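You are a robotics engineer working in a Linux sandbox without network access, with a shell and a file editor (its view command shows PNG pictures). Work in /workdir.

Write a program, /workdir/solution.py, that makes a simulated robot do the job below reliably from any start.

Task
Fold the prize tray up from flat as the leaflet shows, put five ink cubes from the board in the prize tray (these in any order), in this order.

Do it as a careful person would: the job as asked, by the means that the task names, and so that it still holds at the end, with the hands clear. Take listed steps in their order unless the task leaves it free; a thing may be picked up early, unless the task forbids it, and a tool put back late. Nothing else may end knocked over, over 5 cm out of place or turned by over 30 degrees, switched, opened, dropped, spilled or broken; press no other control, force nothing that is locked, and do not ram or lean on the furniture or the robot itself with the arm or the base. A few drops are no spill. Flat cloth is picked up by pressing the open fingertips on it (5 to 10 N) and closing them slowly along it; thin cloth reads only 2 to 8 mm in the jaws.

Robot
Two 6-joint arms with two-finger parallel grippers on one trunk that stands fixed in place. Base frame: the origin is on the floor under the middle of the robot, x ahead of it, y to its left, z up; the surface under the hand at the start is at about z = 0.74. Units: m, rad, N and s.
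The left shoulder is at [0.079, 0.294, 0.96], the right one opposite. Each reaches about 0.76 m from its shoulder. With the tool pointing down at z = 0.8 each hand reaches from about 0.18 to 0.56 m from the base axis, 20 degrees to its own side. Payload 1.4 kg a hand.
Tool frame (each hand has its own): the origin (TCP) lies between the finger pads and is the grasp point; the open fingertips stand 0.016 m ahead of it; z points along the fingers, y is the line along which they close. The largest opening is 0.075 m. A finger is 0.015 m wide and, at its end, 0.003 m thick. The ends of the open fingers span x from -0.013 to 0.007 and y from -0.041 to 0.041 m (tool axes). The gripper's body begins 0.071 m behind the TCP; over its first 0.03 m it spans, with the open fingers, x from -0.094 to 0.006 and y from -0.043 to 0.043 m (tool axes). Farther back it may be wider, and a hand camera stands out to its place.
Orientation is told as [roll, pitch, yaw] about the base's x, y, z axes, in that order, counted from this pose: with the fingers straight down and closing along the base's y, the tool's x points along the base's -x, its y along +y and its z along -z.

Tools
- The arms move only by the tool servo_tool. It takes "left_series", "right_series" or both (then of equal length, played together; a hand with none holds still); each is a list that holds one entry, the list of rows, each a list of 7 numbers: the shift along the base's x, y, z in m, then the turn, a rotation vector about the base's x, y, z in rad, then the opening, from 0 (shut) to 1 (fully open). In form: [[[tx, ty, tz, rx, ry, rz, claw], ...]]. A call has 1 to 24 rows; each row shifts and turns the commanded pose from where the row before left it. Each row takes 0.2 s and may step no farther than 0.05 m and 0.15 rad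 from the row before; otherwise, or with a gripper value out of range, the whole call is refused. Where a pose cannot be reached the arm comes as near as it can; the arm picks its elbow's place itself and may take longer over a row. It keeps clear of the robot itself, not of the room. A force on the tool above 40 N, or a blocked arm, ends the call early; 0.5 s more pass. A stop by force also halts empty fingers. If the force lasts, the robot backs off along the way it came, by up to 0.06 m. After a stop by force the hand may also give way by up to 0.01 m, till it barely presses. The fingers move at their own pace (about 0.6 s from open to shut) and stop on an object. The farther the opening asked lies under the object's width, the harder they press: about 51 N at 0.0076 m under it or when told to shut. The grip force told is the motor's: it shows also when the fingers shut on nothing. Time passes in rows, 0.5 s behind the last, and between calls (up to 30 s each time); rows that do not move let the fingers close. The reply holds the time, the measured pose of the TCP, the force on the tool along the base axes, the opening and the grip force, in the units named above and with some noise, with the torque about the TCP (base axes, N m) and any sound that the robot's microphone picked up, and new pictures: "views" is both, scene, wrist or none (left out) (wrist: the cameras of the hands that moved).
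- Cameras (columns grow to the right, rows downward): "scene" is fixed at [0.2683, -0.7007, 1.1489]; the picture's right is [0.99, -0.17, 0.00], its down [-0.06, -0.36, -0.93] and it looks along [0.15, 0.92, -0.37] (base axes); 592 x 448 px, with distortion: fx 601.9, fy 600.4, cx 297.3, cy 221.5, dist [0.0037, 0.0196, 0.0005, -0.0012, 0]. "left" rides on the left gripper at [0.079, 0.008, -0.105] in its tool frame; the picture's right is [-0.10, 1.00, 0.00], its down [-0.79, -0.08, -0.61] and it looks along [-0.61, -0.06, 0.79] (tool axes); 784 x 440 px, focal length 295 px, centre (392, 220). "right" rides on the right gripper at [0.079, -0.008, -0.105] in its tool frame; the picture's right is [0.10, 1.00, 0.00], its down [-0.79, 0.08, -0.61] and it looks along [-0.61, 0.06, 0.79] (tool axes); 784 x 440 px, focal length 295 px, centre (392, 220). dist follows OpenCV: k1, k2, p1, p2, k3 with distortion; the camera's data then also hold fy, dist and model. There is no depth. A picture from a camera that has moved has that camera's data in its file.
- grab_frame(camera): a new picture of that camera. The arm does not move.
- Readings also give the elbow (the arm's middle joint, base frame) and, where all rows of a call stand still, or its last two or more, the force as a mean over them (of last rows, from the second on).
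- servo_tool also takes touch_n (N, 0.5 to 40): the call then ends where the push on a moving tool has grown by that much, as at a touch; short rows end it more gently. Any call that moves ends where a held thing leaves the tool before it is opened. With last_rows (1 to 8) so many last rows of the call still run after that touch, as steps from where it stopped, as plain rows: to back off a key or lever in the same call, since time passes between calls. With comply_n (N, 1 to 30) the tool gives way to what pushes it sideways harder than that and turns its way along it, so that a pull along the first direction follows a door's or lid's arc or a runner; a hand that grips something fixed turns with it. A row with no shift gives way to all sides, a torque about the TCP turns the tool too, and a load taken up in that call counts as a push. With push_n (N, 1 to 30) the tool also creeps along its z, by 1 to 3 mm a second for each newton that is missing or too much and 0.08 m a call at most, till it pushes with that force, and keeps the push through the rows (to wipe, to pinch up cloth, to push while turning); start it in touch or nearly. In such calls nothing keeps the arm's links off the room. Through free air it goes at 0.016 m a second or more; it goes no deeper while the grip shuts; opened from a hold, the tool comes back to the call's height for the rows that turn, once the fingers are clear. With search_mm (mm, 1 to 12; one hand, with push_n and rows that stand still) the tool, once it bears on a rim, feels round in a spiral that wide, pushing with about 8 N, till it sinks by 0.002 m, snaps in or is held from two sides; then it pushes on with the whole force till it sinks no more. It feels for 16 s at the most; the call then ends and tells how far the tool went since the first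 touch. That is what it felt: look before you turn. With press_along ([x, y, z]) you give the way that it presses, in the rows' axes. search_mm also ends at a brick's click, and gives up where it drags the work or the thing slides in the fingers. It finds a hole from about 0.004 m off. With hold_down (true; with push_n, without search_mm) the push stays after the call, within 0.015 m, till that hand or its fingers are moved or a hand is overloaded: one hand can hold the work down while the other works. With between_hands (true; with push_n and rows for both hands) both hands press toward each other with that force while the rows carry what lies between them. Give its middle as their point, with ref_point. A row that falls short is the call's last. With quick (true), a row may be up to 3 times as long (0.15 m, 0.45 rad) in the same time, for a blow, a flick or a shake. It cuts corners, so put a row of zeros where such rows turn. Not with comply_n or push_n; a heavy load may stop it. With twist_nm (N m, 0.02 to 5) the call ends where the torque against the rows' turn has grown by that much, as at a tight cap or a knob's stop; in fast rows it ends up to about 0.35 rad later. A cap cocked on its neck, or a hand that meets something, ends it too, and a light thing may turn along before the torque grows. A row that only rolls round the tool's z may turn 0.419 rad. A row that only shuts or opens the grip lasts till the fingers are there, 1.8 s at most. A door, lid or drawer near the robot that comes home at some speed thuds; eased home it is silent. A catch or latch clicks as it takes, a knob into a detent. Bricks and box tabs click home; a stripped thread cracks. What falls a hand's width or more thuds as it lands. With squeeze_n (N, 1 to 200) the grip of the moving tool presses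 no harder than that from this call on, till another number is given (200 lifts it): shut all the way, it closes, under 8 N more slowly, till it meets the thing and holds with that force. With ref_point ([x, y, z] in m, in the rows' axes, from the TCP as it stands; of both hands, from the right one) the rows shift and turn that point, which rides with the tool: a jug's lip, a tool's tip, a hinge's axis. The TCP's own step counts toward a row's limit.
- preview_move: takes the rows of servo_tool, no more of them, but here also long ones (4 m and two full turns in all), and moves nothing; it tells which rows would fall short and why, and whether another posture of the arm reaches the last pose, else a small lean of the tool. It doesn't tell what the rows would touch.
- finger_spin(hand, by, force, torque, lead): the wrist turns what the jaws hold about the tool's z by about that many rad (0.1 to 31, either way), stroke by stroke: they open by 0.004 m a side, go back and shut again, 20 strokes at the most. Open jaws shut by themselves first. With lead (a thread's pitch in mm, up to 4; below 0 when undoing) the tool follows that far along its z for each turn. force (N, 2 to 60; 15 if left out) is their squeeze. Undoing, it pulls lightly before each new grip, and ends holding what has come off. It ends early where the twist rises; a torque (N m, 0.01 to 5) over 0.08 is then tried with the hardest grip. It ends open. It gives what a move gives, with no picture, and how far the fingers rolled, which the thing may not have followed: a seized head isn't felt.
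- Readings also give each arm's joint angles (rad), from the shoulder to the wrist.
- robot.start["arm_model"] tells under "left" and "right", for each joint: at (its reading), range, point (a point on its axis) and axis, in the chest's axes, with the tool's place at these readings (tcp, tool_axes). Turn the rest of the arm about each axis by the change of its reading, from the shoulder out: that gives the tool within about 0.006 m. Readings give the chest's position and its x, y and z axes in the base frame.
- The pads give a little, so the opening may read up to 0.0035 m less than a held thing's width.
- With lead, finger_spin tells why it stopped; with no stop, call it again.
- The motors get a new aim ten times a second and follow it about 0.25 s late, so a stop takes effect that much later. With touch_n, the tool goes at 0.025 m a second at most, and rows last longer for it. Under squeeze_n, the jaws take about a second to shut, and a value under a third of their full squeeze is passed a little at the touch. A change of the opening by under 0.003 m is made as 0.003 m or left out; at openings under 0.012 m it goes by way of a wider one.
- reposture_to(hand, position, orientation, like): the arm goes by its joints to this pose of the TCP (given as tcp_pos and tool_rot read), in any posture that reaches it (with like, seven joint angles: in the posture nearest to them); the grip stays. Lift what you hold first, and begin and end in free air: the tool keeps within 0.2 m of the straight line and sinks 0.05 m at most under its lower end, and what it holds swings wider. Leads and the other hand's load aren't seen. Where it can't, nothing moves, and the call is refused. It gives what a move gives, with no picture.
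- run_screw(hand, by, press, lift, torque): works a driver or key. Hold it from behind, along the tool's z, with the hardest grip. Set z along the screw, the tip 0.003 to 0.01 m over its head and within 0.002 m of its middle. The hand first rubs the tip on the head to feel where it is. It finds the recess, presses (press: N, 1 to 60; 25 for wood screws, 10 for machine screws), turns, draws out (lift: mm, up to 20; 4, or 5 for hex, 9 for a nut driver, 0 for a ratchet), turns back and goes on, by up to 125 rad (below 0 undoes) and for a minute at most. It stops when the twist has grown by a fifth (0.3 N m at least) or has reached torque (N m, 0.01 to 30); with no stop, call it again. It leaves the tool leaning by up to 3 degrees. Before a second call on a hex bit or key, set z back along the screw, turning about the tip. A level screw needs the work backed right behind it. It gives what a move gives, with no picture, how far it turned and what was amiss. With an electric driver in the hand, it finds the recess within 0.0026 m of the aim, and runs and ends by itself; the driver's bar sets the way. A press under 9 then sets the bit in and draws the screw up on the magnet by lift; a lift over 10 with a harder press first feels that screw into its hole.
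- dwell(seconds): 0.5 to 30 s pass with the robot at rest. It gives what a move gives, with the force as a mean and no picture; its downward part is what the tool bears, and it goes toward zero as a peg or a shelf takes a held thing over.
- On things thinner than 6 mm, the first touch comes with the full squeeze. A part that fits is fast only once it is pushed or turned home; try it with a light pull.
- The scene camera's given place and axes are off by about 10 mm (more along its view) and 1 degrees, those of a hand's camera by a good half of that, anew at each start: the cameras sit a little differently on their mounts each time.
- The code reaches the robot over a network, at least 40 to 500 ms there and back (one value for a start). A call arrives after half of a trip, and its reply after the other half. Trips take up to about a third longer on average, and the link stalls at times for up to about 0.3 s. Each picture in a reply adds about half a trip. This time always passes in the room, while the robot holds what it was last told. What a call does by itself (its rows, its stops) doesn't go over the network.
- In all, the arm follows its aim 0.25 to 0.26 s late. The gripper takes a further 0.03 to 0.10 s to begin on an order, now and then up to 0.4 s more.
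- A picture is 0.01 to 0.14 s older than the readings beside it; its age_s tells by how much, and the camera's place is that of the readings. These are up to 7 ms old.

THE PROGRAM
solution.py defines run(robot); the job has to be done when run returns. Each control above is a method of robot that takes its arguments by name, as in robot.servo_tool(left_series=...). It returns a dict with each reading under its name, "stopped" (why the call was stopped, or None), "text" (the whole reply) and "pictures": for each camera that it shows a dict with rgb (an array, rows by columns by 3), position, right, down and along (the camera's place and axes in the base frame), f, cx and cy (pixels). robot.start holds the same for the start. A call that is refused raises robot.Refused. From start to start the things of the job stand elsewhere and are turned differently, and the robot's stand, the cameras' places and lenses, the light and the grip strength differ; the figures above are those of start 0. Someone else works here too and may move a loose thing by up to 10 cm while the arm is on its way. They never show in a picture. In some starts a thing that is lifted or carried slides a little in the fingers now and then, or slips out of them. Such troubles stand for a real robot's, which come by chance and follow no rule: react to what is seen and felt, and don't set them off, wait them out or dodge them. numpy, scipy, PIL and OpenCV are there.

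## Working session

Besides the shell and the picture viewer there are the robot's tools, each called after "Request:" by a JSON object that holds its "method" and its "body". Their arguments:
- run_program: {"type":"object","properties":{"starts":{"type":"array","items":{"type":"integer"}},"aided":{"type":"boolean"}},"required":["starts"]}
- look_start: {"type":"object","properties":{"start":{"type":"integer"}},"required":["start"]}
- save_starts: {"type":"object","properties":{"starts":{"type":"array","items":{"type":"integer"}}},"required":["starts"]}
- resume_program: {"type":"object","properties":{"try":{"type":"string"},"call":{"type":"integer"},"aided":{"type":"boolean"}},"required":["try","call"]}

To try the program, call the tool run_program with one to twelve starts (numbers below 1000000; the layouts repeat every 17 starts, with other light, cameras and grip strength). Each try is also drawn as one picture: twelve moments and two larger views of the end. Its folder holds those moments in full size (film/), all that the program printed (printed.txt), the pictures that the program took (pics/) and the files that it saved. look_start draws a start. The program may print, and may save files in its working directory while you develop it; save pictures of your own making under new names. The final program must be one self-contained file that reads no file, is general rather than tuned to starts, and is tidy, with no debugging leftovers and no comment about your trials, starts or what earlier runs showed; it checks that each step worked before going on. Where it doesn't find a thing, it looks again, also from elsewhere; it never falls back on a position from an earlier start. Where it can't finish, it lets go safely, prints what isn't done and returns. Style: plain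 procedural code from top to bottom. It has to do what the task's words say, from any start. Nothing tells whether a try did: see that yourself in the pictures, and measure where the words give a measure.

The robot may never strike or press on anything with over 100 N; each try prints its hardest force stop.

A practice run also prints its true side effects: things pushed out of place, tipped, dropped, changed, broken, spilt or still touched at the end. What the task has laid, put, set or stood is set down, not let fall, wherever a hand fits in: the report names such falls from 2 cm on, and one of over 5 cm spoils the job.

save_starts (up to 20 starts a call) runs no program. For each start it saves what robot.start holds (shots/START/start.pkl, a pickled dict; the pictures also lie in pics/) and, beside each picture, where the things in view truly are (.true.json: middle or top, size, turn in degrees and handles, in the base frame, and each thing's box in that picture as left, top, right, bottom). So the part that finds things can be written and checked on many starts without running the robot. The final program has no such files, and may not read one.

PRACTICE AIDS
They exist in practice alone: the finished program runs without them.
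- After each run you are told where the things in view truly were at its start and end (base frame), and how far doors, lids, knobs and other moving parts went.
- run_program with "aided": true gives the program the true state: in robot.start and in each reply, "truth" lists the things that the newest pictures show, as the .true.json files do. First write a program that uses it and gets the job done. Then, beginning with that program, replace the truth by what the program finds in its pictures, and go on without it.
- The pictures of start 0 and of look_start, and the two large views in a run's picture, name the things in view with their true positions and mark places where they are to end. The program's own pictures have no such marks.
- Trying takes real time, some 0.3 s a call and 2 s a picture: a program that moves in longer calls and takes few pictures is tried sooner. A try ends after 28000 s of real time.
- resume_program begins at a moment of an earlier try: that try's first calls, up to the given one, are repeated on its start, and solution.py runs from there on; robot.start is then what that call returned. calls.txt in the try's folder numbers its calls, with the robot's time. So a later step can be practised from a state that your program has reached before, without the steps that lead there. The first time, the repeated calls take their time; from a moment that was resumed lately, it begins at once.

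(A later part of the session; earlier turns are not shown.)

```bash
cd /workdir; cat > f.sh <<'E'
#!/bin/bash
# f.sh run from_call to_call [exclude]
cd /workdir; awk -v a=$2 -v b=$3 '$1 ~ /^[0-9]+$/ {n=$1} n>=a && n<=b' runs/$1/out.txt | grep -v "^ \|^CRASH\|^$\|ear down\| up \| start ${4:+\|$4}" | sed -E 's/STOP stopped in row ([0-9]+) \((left|right) hand\): (.{22}).*\|/STOP\1 \3 |/; s/ l at / /; s/\(([0-9-]+)\)/\1/g; s/ ([lr])be:90 [lr]fe:90 [lr]iw:[0-9]+ [lr]ow:89 [lr]wt:[0-9]+/ \1OK/; s/  +/ /g' | cut -c1-${W:-165}
E
chmod +x f.sh; grep STATE runs/057_*/out.txt | cut -c10-70 | tr '\n' ';'; echo; ./f.sh 057_start6 230 700 "LIFT\|raised\|top 1 \|near\|gripped\|away"
```

```text
start1/out.txt:STATE cal call 18 real 45 cpu 4;start1/out.txt:STATE walls call 226 real 417 cpu 21;start1/out.txt:STATE held1_240 call 240 real 442 cpu 22;start1/out.txt:STATE tuck1_373 call 373 real 703 cpu 32;start1/out.txt:STATE tuck1_385 call 385 real 721 cpu 33;start1/out.txt:STATE tuck1_422 call 422 real 776 cpu 34;start1/out.txt:STATE end1 call 460 real 838 cpu 35;start1/out.txt:STATE held-1_479 call 479 real 881 cpu 38;start1/out.txt:STATE tuck-1_691 call 691 real 1298 cpu 55;start1/out.txt:STATE end2 call 717 real 1343 cpu 56;start11/out.txt:STATE cal call 18 real 41 cpu 3;start11/out.txt:STATE walls call 232 real 394 cpu 20;start11/out.txt:STATE held1_239 call 239 real 405 cpu 21;start11/out.txt:STATE tuck1_427 call 427 real 723 cpu 35;start11/out.txt:STATE tuck1_453 call 453 real 757 cpu 36;start11/out.txt:STATE tuck1_485 call 485 real 804 cpu 38;start14/out.txt:STATE cal call 18 real 42 cpu 3;start14/out.txt:STATE walls call 238 real 368 cpu 20;start14/out.txt:STATE held1_244 call 244 real 377 cpu 21;start14/out.txt:STATE tuck1_378 call 378 real 603 cpu 31;start14/out.txt:STATE tuck1_390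 call 390 real 619 cpu 32;start14/out.txt:STATE tuck1_401 call 401 real 634 cpu 32;start15/out.txt:STATE cal call 17 real 41 cpu 4;start15/out.txt:STATE walls call 404 real 631 cpu 32;start15/out.txt:STATE held1_410 call 410 real 641 cpu 33;start15/out.txt:STATE tuck1_776 call 776 real 1249 cpu 63;start15/out.txt:STATE tuck1_788 call 788 real 1266 cpu 63;start15/out.txt:STATE end1 call 820 real 1315 cpu 64;start15/out.txt:STATE held-1_839 call 839 real 1355 cpu 68;start15/out.txt:STATE tuck-1_1042 call 1042 real 1747 cpu 83;start15/out.txt:STATE end2 call 1079 real 1811 cpu 84;start3/out.txt:STATE cal call 18 real 42 cpu 4;start3/out.txt:STATE walls call 167 real 306 cpu 15;start3/out.txt:STATE held1_174 call 174 real 318 cpu 16;start3/out.txt:STATE tuck1_383 call 383 real 701 cpu 31;start3/out.txt:STATE tuck1_395 call 395 real 719 cpu 32;start3/out.txt:STATE end1 call 431 real 778 cpu 33;start3/out.txt:STATE held-1_449 call 449 real 819 cpu 36;start3/out.txt:STATE tuck-1_594 call 594 real 1097 cpu 47;start3/out.txt:STATE end2 call 614 real 1132 cpu 48;start6/out.txt:STATE cal call 18 real 44 cpu 4;start6/out.txt:STATE walls call 245 real 439 cpu 22;start6/out.txt:STATE held1_252 call 252 real 451 cpu 22;start6/out.txt:STATE tuck1_441 call 441 real 772 cpu 36;start6/out.txt:STATE tuck1_453 call 453 real 789 cpu 37;start6/out.txt:STATE tuck1_465 call 465 real 806 cpu 37;start6/out.txt:STATE end1 call 496 real 854 cpu 38;start6/out.txt:STATE held-1_523 call 523 real 907 cpu 43;start6/out.txt:STATE tuck-1_677 call 677 real 1186 cpu 55;start6/out.txt:STATE end2 call 696 real 1219 cpu 56;
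230 == 388,269,-90 bw:79 fw:76 
234 folded 158 in43 -41,3,21 e -14,2,1 F 4,-0,16 w19.9 | 387,270,-90 bw:79 fw:138 
237 == 387,270,-90 bw:79 fw:80 
242 folded 158 in44 -40,5,21 e -14,3,1 F 4,-2,16 w20.6 | 386,271,-90 bw:79 fw:139 lfe:-3 rfe:-3 
245 == 386,272,-90 bw:79 fw:81 
STATE walls call 245 real 439 cpu 22
247 == 386,272,-90 bw:79 fw:81 
252 hold 26 r at -2,-67,-1 e -2,-1,-2 F 2,-0,18 w0.0 | 387,272,-90 bw:79 fw:81 
STATE held1_252 call 252 real 451 cpu 22
258 ear swept 149 -43,64,17 e -1,-1,-0 F 2,2,-1 w0.0 | 387,272,-90 bw:79 fw:78 lfe:152 
261 == 387,273,-90 bw:79 fw:74 lfe:78 
267 ear swept 149 45,65,17 e 2,-1,-0 F -5,-0,2 w0.0 | 387,273,-90 bw:78 fw:74 lbe:148 lfe:78 
270 == 387,273,-90 bw:75 fw:74 lbe:76 lfe:78 
283 == 387,274,-90 bw:75 fw:78 lbe:76 lfe:78 
293 == 387,275,-90 bw:80 fw:80 lbe:76 lfe:78 
306 == 388,275,-90 bw:80 fw:80 lbe:76 lfe:78 
316 == 388,276,-90 bw:82 fw:80 lbe:76 lfe:78 
329 == 388,276,-90 bw:82 fw:81 lbe:76 lfe:78 
338 == 388,277,-89 bw:82 fw:81 lbe:76 lfe:78 liw:6 
347 == 388,277,-89 bw:82 fw:81 lbe:76 lfe:78 liw:11 
357 == 388,278,-89 bw:82 fw:81 lbe:76 lfe:78 liw:14 
366 == 388,278,-89 bw:82 fw:81 lbe:76 lfe:78 liw:19 
372 swept 3,144,37 e 3,4,1 F 3,5,0 w0.0 | 389,278,-89 bw:82 fw:81 lbe:76 lfe:78 liw:62 low:13 lwt:14 
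375 == 389,278,-89 bw:82 fw:81 lbe:76 lfe:78 liw:29 low:13 SEEN w 84 83 [-1: e -1 0 o 0 c 0] [+1: e 80 74 o 0 c 32]
382 swept 2,142,33 e 2,2,-3 F 3,5,-0 w0.0 | 389,278,-89 bw:82 fw:81 lbe:76 lfe:78 liw:71 low:13 lwt:13 
385 == 389,279,-89 bw:82 fw:81 lbe:76 lfe:78 liw:34 low:13 SEEN w 84 83 [-1: e 0 0 o 0 c 0] [+1: e 80 75 o 0 c 38]
390 swept 3,141,34 e 3,0,-1 F 3,5,-1 w0.0 | 389,279,-89 bw:82 fw:81 lbe:76 lfe:78 liw:76 low:12 lwt:12 
393 == 389,279,-89 bw:82 fw:81 lbe:76 lfe:78 liw:37 low:12 SEEN w 84 82 [-1: e 0 0 o 0 c 0] [+1: e 80 75 o 0 c 42]
400 swept 3,138,36 e 3,-2,0 F 5,5,-1 w0.0 | 389,279,-89 bw:81 fw:81 lbe:76 lfe:78 liw:84 low:11 lwt:11 
403 == 389,279,-89 bw:81 fw:81 lbe:76 lfe:78 liw:41 low:11 SEEN w 84 84 [-1: e 0 0 o 0 c 0] [+1: e 80 74 o 0 c 46]
411 top 9 -14,131,17 e 1,1,-2 F 3,4,19 w12.8 | 389,279,-89 bw:81 fw:81 lbe:76 lfe:78 liw:67 lwt:37 
412 top 15 -14,133,17 e 1,6,-3 F 1,3,17 w4.8 | 389,279,-89 bw:81 fw:81 lbe:76 lfe:78 liw:63 lwt:45 
415 == 389,279,-89 bw:81 fw:81 lbe:76 lfe:78 liw:42 lwt:26 
423 top 9 -14,127,18 e -0,-2,-2 F 4,3,20 w16.2 | 389,280,-89 bw:81 fw:81 lbe:76 lfe:78 liw:39 lwt:81 
424 top 15 -14,124,18 e -0,-2,-2 F 0,3,20 w13.4 | 389,280,-89 bw:81 fw:81 lbe:83 lfe:82 liw:11 lwt:111 
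427 == 389,280,-89 bw:82 fw:81 lbe:76 lfe:78 liw:32 lwt:57 
440 == 390,281,-89 bw:77 fw:78 lbe:76 lfe:80 liw:24 low:56 lwt:42 SEEN w 80 78 [-1: e 0 0 o 0 c 0] [+1: e 80 77 o 42 c 62]
STATE tuck1_441 call 441 real 772 cpu 36
445 tuck 42 34 1,134,55 e 1,2,-0 F 3,3,-1 w31.7 | 390,281,-89 bw:77 fw:78 lbe:76 lfe:78 liw:35 low:49 lwt:61 
446 tuck 24 35 1,115,58 e 1,1,1 F 3,4,0 w31.7 | 390,281,-89 bw:77 fw:78 lbe:89 lfe:86 liw:37 low:64 lwt:63 
447 tuck 10 35 1,100,58 e 1,1,2 F 3,3,1 w31.7 | 390,281,-89 bw:77 fw:78 lbe:104 lfe:101 liw:37 low:76 lwt:61 
448 tuck 7 33 1,85,57 e 1,-6,6 F 5,2,3 w29.2 | 390,281,-89 bw:77 fw:78 lbe:126 lfe:123 liw:39 low:92 lwt:60 
449 tuck 6 26 1,83,58 e 1,-7,16 F 1,0,17 w26.5 | 390,281,-89 bw:77 fw:78 lbe:124 lfe:121 liw:64 low:93 lwt:38 
clicks 0
452 == 390,281,-89 bw:81 fw:81 lbe:80 lfe:80 liw:34 low:49 lwt:55 SEEN w 84 83 [-1: e 0 0 o 0 c 0] [+1: e 89 88 o 50 c 88]
STATE tuck1_453 call 453 real 789 cpu 37
457 tuck 42 34 -0,132,56 e -0,0,0 F 4,4,-1 w32.3 | 390,281,-89 bw:81 fw:81 lbe:80 lfe:80 liw:35 low:51 lwt:59 
458 tuck 24 35 0,115,57 e 0,1,1 F 4,3,-0 w32.3 | 390,281,-89 bw:81 fw:81 lbe:84 lfe:84 liw:36 low:67 lwt:63 
459 tuck 10 35 1,99,58 e 1,-0,1 F 3,3,0 w32.3 | 390,281,-89 bw:81 fw:81 lbe:92 lfe:93 liw:37 low:78 lwt:61 
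460 tuck 7 33 1,87,58 e 1,-4,6 F 4,2,3 w29.4 | 390,281,-89 bw:81 fw:81 lbe:108 lfe:110 liw:42 low:91 lwt:58 
461 tuck 6 26 1,84,55 e 1,-5,13 F 3,0,14 w25.2 | 390,281,-89 bw:81 fw:81 lbe:106 lfe:107 liw:78 low:92 lwt:33 
clicks 0
464 == 390,281,-89 bw:81 fw:81 lbe:81 lfe:81 liw:37 low:50 lwt:55 SEEN w 83 82 [-1: e 0 0 o 0 c 0] [+1: e 95 95 o 52 c 90]
STATE tuck1_465 call 465 real 806 cpu 37
469 tuck 42 34 -1,130,56 e -1,-1,-0 F 3,4,-1 w32.1 | 390,281,-89 bw:81 fw:81 lbe:82 lfe:82 liw:37 low:56 lwt:57 
470 tuck 24 35 -0,115,57 e -0,1,0 F 4,3,-0 w32.1 | 390,281,-89 bw:81 fw:81 lbe:85 lfe:86 liw:38 low:71 lwt:62 
471 tuck 10 35 0,98,58 e 0,-1,1 F 3,2,-1 w32.1 | 390,281,-89 bw:81 fw:81 lbe:91 lfe:92 liw:38 low:80 lwt:59 
472 tuck 7 33 0,86,57 e 0,-4,6 F 3,1,3 w29.4 | 390,281,-89 bw:81 fw:81 lbe:105 lfe:106 liw:46 low:91 lwt:55 
473 tuck 6 26 -1,90,38 e -1,1,-4 F 1,0,3 w24.6 | 390,281,-89 bw:81 fw:81 lbe:89 lfe:89 liw:66 low:88 lwt:85 
474 tuck 4 20 -1,93,35 e -1,1,-1 F -2,0,2 w14.9 | 390,281,-89 bw:81 fw:81 lbe:89 lfe:90 liw:74 low:89 lwt:91 
476 shut 9 -2,93,28 e -2,0,-2 F 0,-1,-3 w10.3 | 391,282,-89 t2 bw:81 fw:81 lbe:89 lfe:89 liw:93 low:89 lwt:79 
477 slid -2,94,19 e -2,1,-5 F 3,-0,10 w10.1 | 391,282,-89 bw:81 fw:81 lbe:91 lfe:91 liw:96 low:90 lwt:76 
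478 slid -2,93,14 e -2,0,2 F -1,0,16 w10.7 | 391,282,-89 bw:81 fw:81 lbe:90 lfe:91 liw:97 low:90 lwt:76 
482 shut 7 -1,94,34 e -1,1,4 F 1,1,2 w8.4 | 391,282,-89 bw:81 fw:81 lbe:91 lfe:91 liw:93 low:90 lwt:77 
483 slid -2,93,31 e -2,1,7 F -3,-0,12 w8.6 | 391,282,-89 bw:81 fw:81 lbe:91 lfe:91 liw:93 low:90 lwt:77 
484 slid -1,94,20 e -1,1,8 F 2,-0,14 w8.8 | 391,282,-89 bw:81 fw:81 lbe:90 lfe:90 liw:102 low:90 lwt:73 
488 shut 11 1,94,34 e 1,2,4 F 2,1,6 w6.5 | 391,282,-89 bw:81 fw:81 lbe:91 lfe:91 liw:104 low:91 lwt:72 
489 slid 1,94,30 e 1,2,6 F 1,0,19 w6.3 heard: click, click | 391,282,-89 bw:81 fw:81 lbe:90 lfe:90 liw:92 low:90 lwt:89 
490 slid -1,94,9 e -1,2,-3 F 2,-0,15 w6.5 | 391,282,-89 bw:81 fw:81 lbe:90 lfe:90 liw:85 low:90 lwt:96 
clicks 2
494 == 391,282,-89 bw:87 fw:87 lOK SEEN w 90 88 [-1: e 0 0 o 0 c 0] [+1: e 85 85 o 88 c 190]
STATE end1 call 496 real 854 cpu 38
-- settle [0.385 0.185 0.74 ] 0.008 -180.329
499 == 368,248,-89 bw:87 fw:87 lOK 
-- settle [0.385 0.185 0.74 ] 0.008 -180.895
504 carried 22 34,-119,23 e 74,-62,2 F 5,-2,-1 w1.5 | 400,193,-169 t2 bw:88 fw:87 lOK 
505 carried 22 -41,-55,21 e -2,2,0 F -1,-1,3 w1.5 | 390,181,90 bw:88 fw:87 lOK 
506 let go -41,-57,72 e 3,-2,1 F 0,2,-2 w30.4 | 389,181,90 bw:88 fw:87 lOK 
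508 == 389,181,90 bw:88 fw:87 lOK SEEN w 90 78 [-1: e 0 0 o 0 c 1] [+1: e 89 89 o 89 c 179]
-- settle [0.385 0.185 0.74 ] 0.066 -0.324
513 carried 4 -68,-4,20 e -1,3,-1 F -1,1,2 w1.3 | 394,186,90 bw:88 fw:87 lOK 
514 let go -71,-6,69 e 0,-2,-1 F 1,-0,-2 w30.2 | 394,186,90 bw:88 fw:87 lOK 
516 == 394,186,90 bw:88 fw:87 lOK SEEN w 90 78 [-1: e 0 0 o 1 c 2] [+1: e 89 89 o 89 c 179]
518 == 394,186,90 bw:88 fw:87 lOK SEEN w 90 84 [-1: e -1 0 o -2 c 10] [+1: e 89 89 o 89 c 179]
523 hold 26 r at 2,54,1 e 2,-0,-1 F 1,3,19 w0.0 | 394,186,90 bw:88 fw:87 lOK 
STATE held-1_523 call 523 real 907 cpu 43
529 ear swept 149 -42,-66,16 e -2,0,1 F 4,-1,1 w0.0 | 394,187,90 bw:88 fw:87 lOK rfe:146 
532 == 394,187,90 bw:88 fw:87 lOK rfe:75 SEEN w 90 84 [-1: e 73 0 o -2 c 10] [+1: e 89 89 o 89 c 179]
538 ear swept 149 41,-68,16 e 1,-2,1 F -3,-3,-1 w0.0 | 394,187,90 bw:88 fw:87 lOK rbe:150 rfe:75 
541 == 394,187,90 bw:88 fw:88 lOK rbe:77 rfe:75 
550 == 394,187,90 bw:88 fw:90 lOK rbe:77 rfe:75 
563 == 394,187,90 bw:88 fw:90 lOK rbe:77 rfe:75 
572 == 394,188,90 bw:90 fw:90 lOK rbe:77 rfe:75 
585 == 394,188,90 bw:90 fw:90 lOK rbe:77 rfe:75 riw:8 
595 == 395,188,90 bw:90 fw:90 lOK rbe:77 rfe:75 riw:8 
604 == 395,188,90 bw:90 fw:91 lOK rbe:77 rfe:75 riw:12 
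614 == 395,188,90 bw:90 fw:92 lOK rbe:77 rfe:75 riw:12 
624 == 395,189,90 bw:90 fw:92 lOK rbe:77 rfe:75 riw:13 
634 == 395,189,90 bw:90 fw:92 lOK rbe:77 rfe:75 riw:15 SEEN w 94 92 [-1: e 73 79 o 2 c 8] [+1: e 89 89 o 89 c 179]
641 swept -1,-140,39 e -1,1,3 F -4,-3,-1 w0.0 | 395,189,90 bw:90 fw:92 lOK rbe:77 rfe:76 riw:81 row:7 rwt:13 
644 == 395,189,90 bw:90 fw:90 lOK rbe:77 rfe:75 riw:40 row:7 
650 swept -3,-137,36 e -3,3,0 F -3,-4,-1 w0.0 | 395,189,90 bw:90 fw:90 lOK rbe:77 rfe:75 riw:88 row:8 rwt:11 
653 == 395,189,90 bw:90 fw:90 lOK rbe:77 rfe:75 riw:44 row:8 SEEN w 92 92 [-1: e 73 79 o 0 c 48] [+1: e 89 89 o 89 c 179]
660 top 9 15,-129,18 e -0,0,-1 F -0,-1,24 w18.1 | 395,189,90 bw:90 fw:90 lOK rbe:77 rfe:75 riw:61 rwt:52 
661 top 15 15,-133,17 e 0,-7,-3 F -0,-3,21 w3.4 | 395,189,90 bw:90 fw:90 lOK rbe:77 rfe:75 riw:50 rwt:61 
664 == 395,189,90 bw:90 fw:90 lOK rbe:77 rfe:75 riw:44 rwt:38 
676 == 396,191,90 bw:87 fw:87 lOK rbe:86 rfe:83 riw:31 row:56 rwt:29 SEEN w 89 88 [-1: e 83 84 o 40 c 62] [+1: e 89 89 o 89 c 179]
STATE tuck-1_677 call 677 real 1186 cpu 55
680 tuck 42 34 0,-133,56 e 0,-1,0 F -4,-2,0 w31.5 | 396,191,90 bw:87 fw:87 lOK rbe:85 rfe:83 riw:48 row:52 rwt:49 
681 tuck 24 35 0,-113,58 e 0,1,1 F -4,-3,-1 w31.5 | 396,191,90 bw:87 fw:87 lOK rbe:88 rfe:88 riw:51 row:70 rwt:52 
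682 tuck 10 35 0,-101,57 e 0,-2,0 F -3,-3,-1 w31.5 | 396,191,90 bw:87 fw:87 lOK rbe:88 rfe:88 riw:55 row:71 rwt:54 
683 tuck 7 33 0,-90,52 e 0,1,1 F -2,-2,1 w31.5 | 396,191,90 bw:87 fw:87 lOK rbe:89 rfe:88 riw:63 row:80 rwt:58 
684 tuck 6 26 0,-89,43 e 0,1,1 F -0,-1,3 w23.1 | 396,191,90 bw:87 fw:87 lOK rbe:89 rfe:89 riw:77 row:87 rwt:69 
685 tuck 4 20 0,-93,37 e 0,-0,1 F 0,1,4 w14.7 | 396,191,90 bw:87 fw:87 lOK rbe:89 rfe:89 riw:84 row:88 rwt:80 
688 shut 9 0,-94,34 e 0,-1,4 F -1,-1,1 w6.1 | 396,191,90 bw:87 fw:87 lOK rbe:90 rfe:90 riw:109 row:90 rwt:72 
689 slid 1,-94,32 e 1,-1,8 F -3,0,14 w6.3 | 396,191,90 bw:87 fw:87 lOK rbe:90 rfe:90 riw:99 row:90 rwt:82 
690 slid 1,-94,22 e 1,-1,10 F -1,-1,16 w6.5 heard: click, click | 396,191,90 bw:87 fw:87 lOK rbe:90 rfe:90 riw:90 row:90 rwt:91 
clicks 2
694 == 396,191,90 bw:89 fw:89 lOK rbe:90 rfe:90 riw:90 row:89 rwt:89 SEEN w 92 91 [-1: e 84 84 o 88 c 190] [+1: e 89 89 o 89 c 179]
STATE end2 call 696 real 1219 cpu 56
```

```bash
cd /workdir; ls; wc -l a_base.py b_arm.py c_see.py d_fold.py dev.py; cat a_base.py b_arm.py
```

```text
__pycache__
a_base.py
aid.py
b_arm.py
c_see.py
cal.pkl
ctl.py
d_fold.py
dev.py
ed.py
f.sh
kin.py
last.sh
mk.sh
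mont.py
old
pics
res.sh
runs
shots
show.py
solution.py
stage0.py
start0
steps.py
t_c.py
t_lib.py
t_map.py
t_old.py
t_w.py
v
vis1.py
x1.py
x2.py
x3.py
x4.py
  101 a_base.py
  200 b_arm.py
  387 c_see.py
  448 d_fold.py
   53 dev.py
 1189 total
"""Fold the prize tray up from its flat blank, then put the five ink cubes from the board into it.

Lengths are in metres and angles in degrees, joint angles and rotation vectors in radians. Each hand is
commanded in a frame that lies on the table (origin 'c', axes 'T'). The tray is such a frame: x runs
across it, y along it; 'side' (-1, 1) picks a long wall and 'end' (-1, 1) an end wall.
"""
import collections
import itertools

import cv2
import numpy as np
from scipy.spatial.transform import Rotation

X, Y, UP = np.eye(3)
TABLE = dict(c=np.array([0.0, 0.0, 0.74]), T=np.eye(3))

# The blank.
CARD = 0.0018
WALL_HINGE, WALL = 0.0633, 0.044
EAR_HINGE = 0.0934
END_HINGE, OUTER, TOP, INNER = 0.0958, 0.0441, 0.0048, 0.0428
QUARTER = np.array([[58, 187.5], [61, 140], [64.5, 140], [65.3, 149], [69, 153.3], [90, 153.3], [103.3, 128],
                    [105.7, 94.5], [107.2, 94.5]]) / 1000
OUTLINE = np.vstack([QUARTER, QUARTER[::-1] * [1, -1], QUARTER * [-1, -1], QUARTER[::-1] * [-1, 1]])

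# The hands, in their tool frames.
TCP, TIP = np.zeros(3), np.array([0.0, 0.0, 0.016])
OPEN = 0.074
DOWN = np.diag([-1.0, 1.0, -1.0])
FINGER = np.array([[-45, 0, -39.5], [-7.35, 0, 16], [6, 0, 16], [6, 2.5, 16], [6, 7.07, -10.6], [8.7, 18.3, -45]]) / 1000


# ---------------------------------------------------------------- geometry

def sin(angle):
    return np.sin(np.radians(angle))


def cos(angle):
    return np.cos(np.radians(angle))


def rotation(vector):
    return Rotation.from_rotvec(vector).as_matrix()


def rotation_vector(R):
    return Rotation.from_matrix(R).as_rotvec()


def about(axis, radians):
    K = np.array([[0, -axis[2], axis[1]], [axis[2], 0, -axis[0]], [-axis[1], axis[0], 0]])
    return np.eye(3) + np.sin(radians) * K + (1 - np.cos(radians)) * K @ K


def yawed(angle):
    return about(UP, np.radians(angle))


def heading(direction):
    return np.degrees(np.arctan2(direction[1], direction[0]))


def leaning(direction, angle):
    """The turn that swings an upright tool's fingertips toward a level direction."""
    return about(np.cross(direction, UP), np.radians(angle))


def facing(direction):
    """Axes of an upright tool whose camera looks toward a level direction."""
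    return yawed(heading(direction)) @ DOWN


def nearest_rotation(M):
    U, _, V = np.linalg.svd(M)
    return U @ V


def points_along(corners, step, trim=0.0):
    """Evenly spread points on a chain of lines, and the direction of the line at each."""
    points, directions = [], []
    for a, b in zip(corners[:-1], corners[1:]):
        length = np.linalg.norm(b - a)
        n = max(1, int((length - 2 * trim) / step))
        for i in range(n):
            points.append(a + (b - a) / length * (trim + (i + 0.5) / n * (length - 2 * trim)))
            directions.append((b - a) / length)
    return np.array(points), np.array(directions)


def solve(misfit, x, mean, spread, scale):
    """Robust least squares with a Gaussian prior. Gives the fit, its misfits and its covariance."""
    for _ in range(3):
        r = misfit(x)
        J = np.stack([(misfit(x + step) - r) / 1e-3 for step in np.diag(spread) * 1e-3], 1)
        w = 1 / (1 + (r / scale) ** 2)
        H = J.T @ (J * w[:, None]) + np.eye(len(x))
        x = x - spread * np.linalg.solve(H, J.T @ (w * r) + (x - mean) / spread)
    return x, misfit(x), np.linalg.inv(H) * np.outer(spread, spread)


# ---------------------------------------------------------------- the arms

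JOINTS = [0, 1, 3, 4, 5, 6]
STIFFNESS = np.array([80.0, 80.0, 80.0, 25.0, 10.0, 10.0])
STICTION = np.radians([0.25, 0.65, 0.45, 0.28, 0.42, 0.38])
# What the readings miss: joint offsets, shift and tilt of the arm's foot, shift of the tool, sag under gravity.
ERROR_MEAN = np.radians(np.r_[np.zeros(10), -1.2, np.zeros(3), 0.05, 0.12, 0.6, 0.8])
ERROR_SPREAD = np.r_[np.radians([3, 1.5, 1.5, 4, 3, 5]), 0.01, 0.01, 0.02, np.radians([0.7, 0.7]), [0.001] * 3,
                     np.radians([0.05, 0.08, 0.2, 0.3])]


def make_hand(robot, name):
    model = robot.start['arm_model'][name]
    axes = np.array(model['axis'])[JOINTS]
    chest = np.array(robot.start['chest position'])
    hand = dict(robot=robot, name=name, sign=1 if name == 'left' else -1, frame=TABLE,
                q0=np.array(model['at'])[JOINTS], limits=np.array(model['range'])[JOINTS],
                points=np.array(model['point'])[JOINTS] + chest, axes=axes / np.linalg.norm(axes, axis=1)[:, None],
                tcp=np.array(model['tcp']) + chest, tool=nearest_rotation(np.array(model['tool_axes']).T),
                errors=ERROR_MEAN.copy(), clicks=0)
    hand['limits'][2, 0] = 0.3  # keep the elbow a little bent
    take_readings(hand, robot.start)
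    forget_command(hand)
    hand['mount'] = find_mount(hand, robot.start['pictures'][name])
    return hand


def chain(hand, q):
    """Place and axes of the tool as the robot reads them, with a point on each joint's axis and that axis."""
    R, shift = np.eye(3), np.zeros(3)
    points, axes = np.zeros((6, 3)), np.zeros((6, 3))
    for i in range(6):
        points[i], axes[i] = R @ hand['points'][i] + shift, R @ hand['axes'][i]
        R = R @ about(hand['axes'][i], q[i] - hand['q0'][i])
        shift = points[i] - R @ hand['points'][i]
    return R @ hand['tcp'] + shift, R @ hand['tool'], points, axes


def gravity_torques(hand, q):
    p, _, points, axes = chain(hand, q)
    centres = np.array([(points[1] + points[2]) / 2, (points[2] + points[3]) / 2, points[4], (points[5] + p) / 2])
    weights = 9.8 * np.array([1.4, 1.0, 0.7, 0.7])
    levers = [weights[k:] @ (centres[k:] - points[k + 1]) for k in range(4)]
    return np.array([lever[0] * axis[1] - lever[1] * axis[0] for lever, axis in zip(levers, axes[1:])])


def true_chain(hand, q, errors=None, frame=None):
    """The same as chain, with the arm's errors made up for, in the hand's frame."""
    errors = hand['errors'] if errors is None else errors
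    frame = frame or hand['frame']
    p, R, points, axes = chain(hand, q + errors[:6] + np.r_[0, errors[14:] * gravity_torques(hand, q), 0])
    turn = frame['T'].T @ about(X, errors[9]) @ about(Y, errors[10])
    foot = hand['points'][0]
    origin = (foot + errors[6:9] - frame['c']) @ frame['T']
    return origin + turn @ (p + R @ errors[11:14] - foot), turn @ R, origin + (points - foot) @ turn.T, axes @ turn.T


def inverse(hand, forward, p, R, q):
    """Joint angles near q that bring the tool to a pose, and by how much they miss it."""
    for _ in range(30):
        p1, R1, points, axes = forward(hand, q)
        miss = np.r_[p - p1, 0.3 * rotation_vector(R @ R1.T)]
        if np.linalg.norm(miss) < 5e-5:
            break
        J = np.vstack([np.cross(axes, p1 - points).T, 0.3 * axes.T])
        step = np.linalg.solve(J.T @ J + 5e-5 * np.eye(6), J.T @ miss)
        q = q + step * min(1, 0.4 / np.abs(step).max())
    return q, np.linalg.norm(miss)


def margin(hand, p, R, at=TIP):
    """How far the joints stay from their limits when the tool's point 'at' is at p; below zero if out of reach."""
    q, miss = inverse(hand, true_chain, p - R @ at, R, hand['q0'])
    return -1.0 if miss > 1e-3 else min((q - hand['limits'][:, 0]).min(), (hand['limits'][:, 1] - q).min())


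def take_readings(hand, reply):
    name = hand['name']
    R = Rotation.from_euler('xyz', reply[name + '_tool_rot']).as_matrix() @ DOWN
    q = np.array(reply[name + '_joint angles'])[JOINTS]
    hand['q'] = inverse(hand, chain, np.array(reply[name + '_tcp_pos']), R, q)[0]
    hand['width'] = reply[name + '_width']
    hand['reply'] = reply
    hand['clicks'] += sum(line.count('click') for line in reply.get('text', '').split('\n') if line.startswith('heard'))


def forget_command(hand):
    hand.update(aim=hand['q'].copy(), slack=np.zeros(6), load=np.zeros(6), push=np.zeros(3), opening=hand['width'])


def pose(hand, at=TIP):
    p, R = true_chain(hand, hand['q'])[:2]
    return p + R @ at, R


def plan_rows(hand, way, at, step, turn, mode):
    """Rows that lead the tool's point 'at' along a way, leading the soft joints by their friction and the wanted force.

    A stage of the way is (place, axes, opening, force); what is None or left out stays as it was.
    Mode 'free' starts from where the arm is; 'follow' does too, but keeps up the load that it bears there.
    """
    q, slack, opening, push = hand['aim'], hand['slack'], hand['opening'], hand['push']
    before, bias = q + slack + hand['load'], np.zeros(6)
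    if mode == 'free':
        q, push, before = hand['q'], np.zeros(3), hand['q'] + slack
    if mode == 'follow':
        q, push, bias = hand['q'], np.zeros(3), np.clip(before - hand['q'] - slack, -0.12, 0.12)
    low, high = hand['limits'].T
    p, R = true_chain(hand, q)[:2]
    p, last = p + R @ at, chain(hand, before)
    rows, states = [], []
    for stage in way:
        p1, R1, opening1, push1 = [old if new is None else new for old, new in zip((p, R, opening, push), (*stage, *[None] * 4))]
        spin = rotation_vector(R1 @ R.T)
        n = int(max(1, np.ceil(max(np.linalg.norm(p1 - p) / step, np.linalg.norm(spin) / turn, np.linalg.norm(push1 - push) / 3))))
        for k in np.arange(1, n + 1) / n:
            point, axes = p + k * (p1 - p), rotation(k * spin) @ R
            goal, miss = inverse(hand, true_chain, point - axes @ at, axes, q)
            if miss > 0.01 or np.abs(goal - q).max() > 0.8 or (goal < low - 0.1).any() or (goal > high + 0.1).any():
                raise ValueError('the %s hand cannot reach a place that it needs' % hand['name'])
            goal = np.clip(goal, low + 0.012, high - 0.012)
            q, slack = goal, np.clip(slack + 8 * (goal - q), -STICTION, STICTION)
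            width, force = opening + k * (opening1 - opening), push + k * (push1 - push)
            points, axes = true_chain(hand, q)[2:]
            load = np.cross(axes, point - points) @ force / STIFFNESS + bias
            now = chain(hand, np.clip(q + slack + load, low + 0.005, high - 0.005))
            shift, twist = now[0] - last[0], rotation_vector(now[1] @ last[1].T)
            parts = int(max(1, np.ceil(max(np.linalg.norm(shift) / 0.048, np.linalg.norm(twist) / 0.145))))
            rows += [[float(v) for v in (*shift / parts, *twist / parts, np.clip(width / 0.075, 0, 1))]] * parts
            states += [dict(aim=q, slack=slack, load=load, opening=width, push=force)] * parts
            last = now
        p, R, opening, push = p1, R1, opening1, push1
    return rows, states


def glide(hand, way, at=TIP, step=0.03, turn=0.1, mode=None, views=None, tag='', **options):
    """Move along a way (see plan_rows). False if the robot stopped short."""
    rows, states = plan_rows(hand, way, at, step, turn, mode)
    for first in range(0, len(rows), 24):
        last = min(first + 24, len(rows))
        if views and last == len(rows):
            options['views'] = views
        reply = hand['robot'].servo_tool(**{hand['name'] + '_series': [rows[first:last]]}, **options)
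        take_readings(hand, reply)
        hand.update(states[last - 1])
        log(hand, reply, tag, at, states[-1]['aim'])  # DEV
        if reply['stopped'] or 'out of reach' in reply['text']:
            forget_command(hand)
            hand['opening'] = states[last - 1]['opening']
            return False
    return True


def place(hand, p, R, opening=None, at=TIP, tries=2, **options):
    """A short move in free air, corrected until the tool is there."""
    for _ in range(tries):
        if not glide(hand, [(p, R, opening)], at, mode='free', **options):
            return False
        p1, R1 = pose(hand, at)
        if np.linalg.norm(p1 - p) < 0.0015 and np.linalg.norm(rotation_vector(R1 @ R.T)) < 0.009:
            break
    return True


def travel(hand, p, R, opening=None, at=TIP, height=0.09, **options):
    """Rise clear of the things, cross over by the joints and come down to a pose."""
    here, axes = pose(hand, at)
    low, high = hand['limits'].T
    ends = [np.clip(inverse(hand, true_chain, np.r_[point[:2], max(point[2], height)] - S @ at, S, seed)[0], low + 0.03, high - 0.03)
            for point, S, seed in ((here, axes, hand['q']), (p, R, hand['q0']))]
    n = int(np.abs(ends[1] - ends[0]).max() / 0.4) + 1
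    poses = [true_chain(hand, q)[:2] for q in np.linspace(*ends, n + 1)]
    way = [(point + S @ at, S, opening if i else None) for i, (point, S) in enumerate(poses)]
    return glide(hand, way[int(here[2] > height):] + [(p, R), ()], at, step=0.04, turn=0.14, mode='free', **options)


def within_reach(hand, p, R):
    """The place nearest to p, on the way to the middle of the hand's range, that the fingertips reach."""
    frame = hand['frame']
    middle = frame['T'].T @ (np.array([0.36, 0.2 * hand['sign'], TABLE['c'][2] + p[2]]) - frame['c'])
    for point in np.linspace(p, middle, 11):
        if (frame['c'] + frame['T'] @ point)[0] > 0.27 and margin(hand, point, R) > 0.08:
            return point
    return None


def upright_for(hand, p, direction):
    """Of the two upright postures whose jaws close along a direction, the easier one to take."""
    now = pose(hand)[1]
    return max((facing(s * np.cross(UP, direction)) for s in (1, -1)),
               key=lambda R: min(0.6, margin(hand, p, R)) - 0.03 * np.linalg.norm(rotation_vector(R @ now.T)))


def park(hand):
    frame, hand['frame'] = hand['frame'], TABLE
    done = travel(hand, np.array([0.3, 0.4 * hand['sign'], 0.18]), DOWN, OPEN, height=0.14, squeeze_n=200)
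    hand['frame'] = frame
    return done
```

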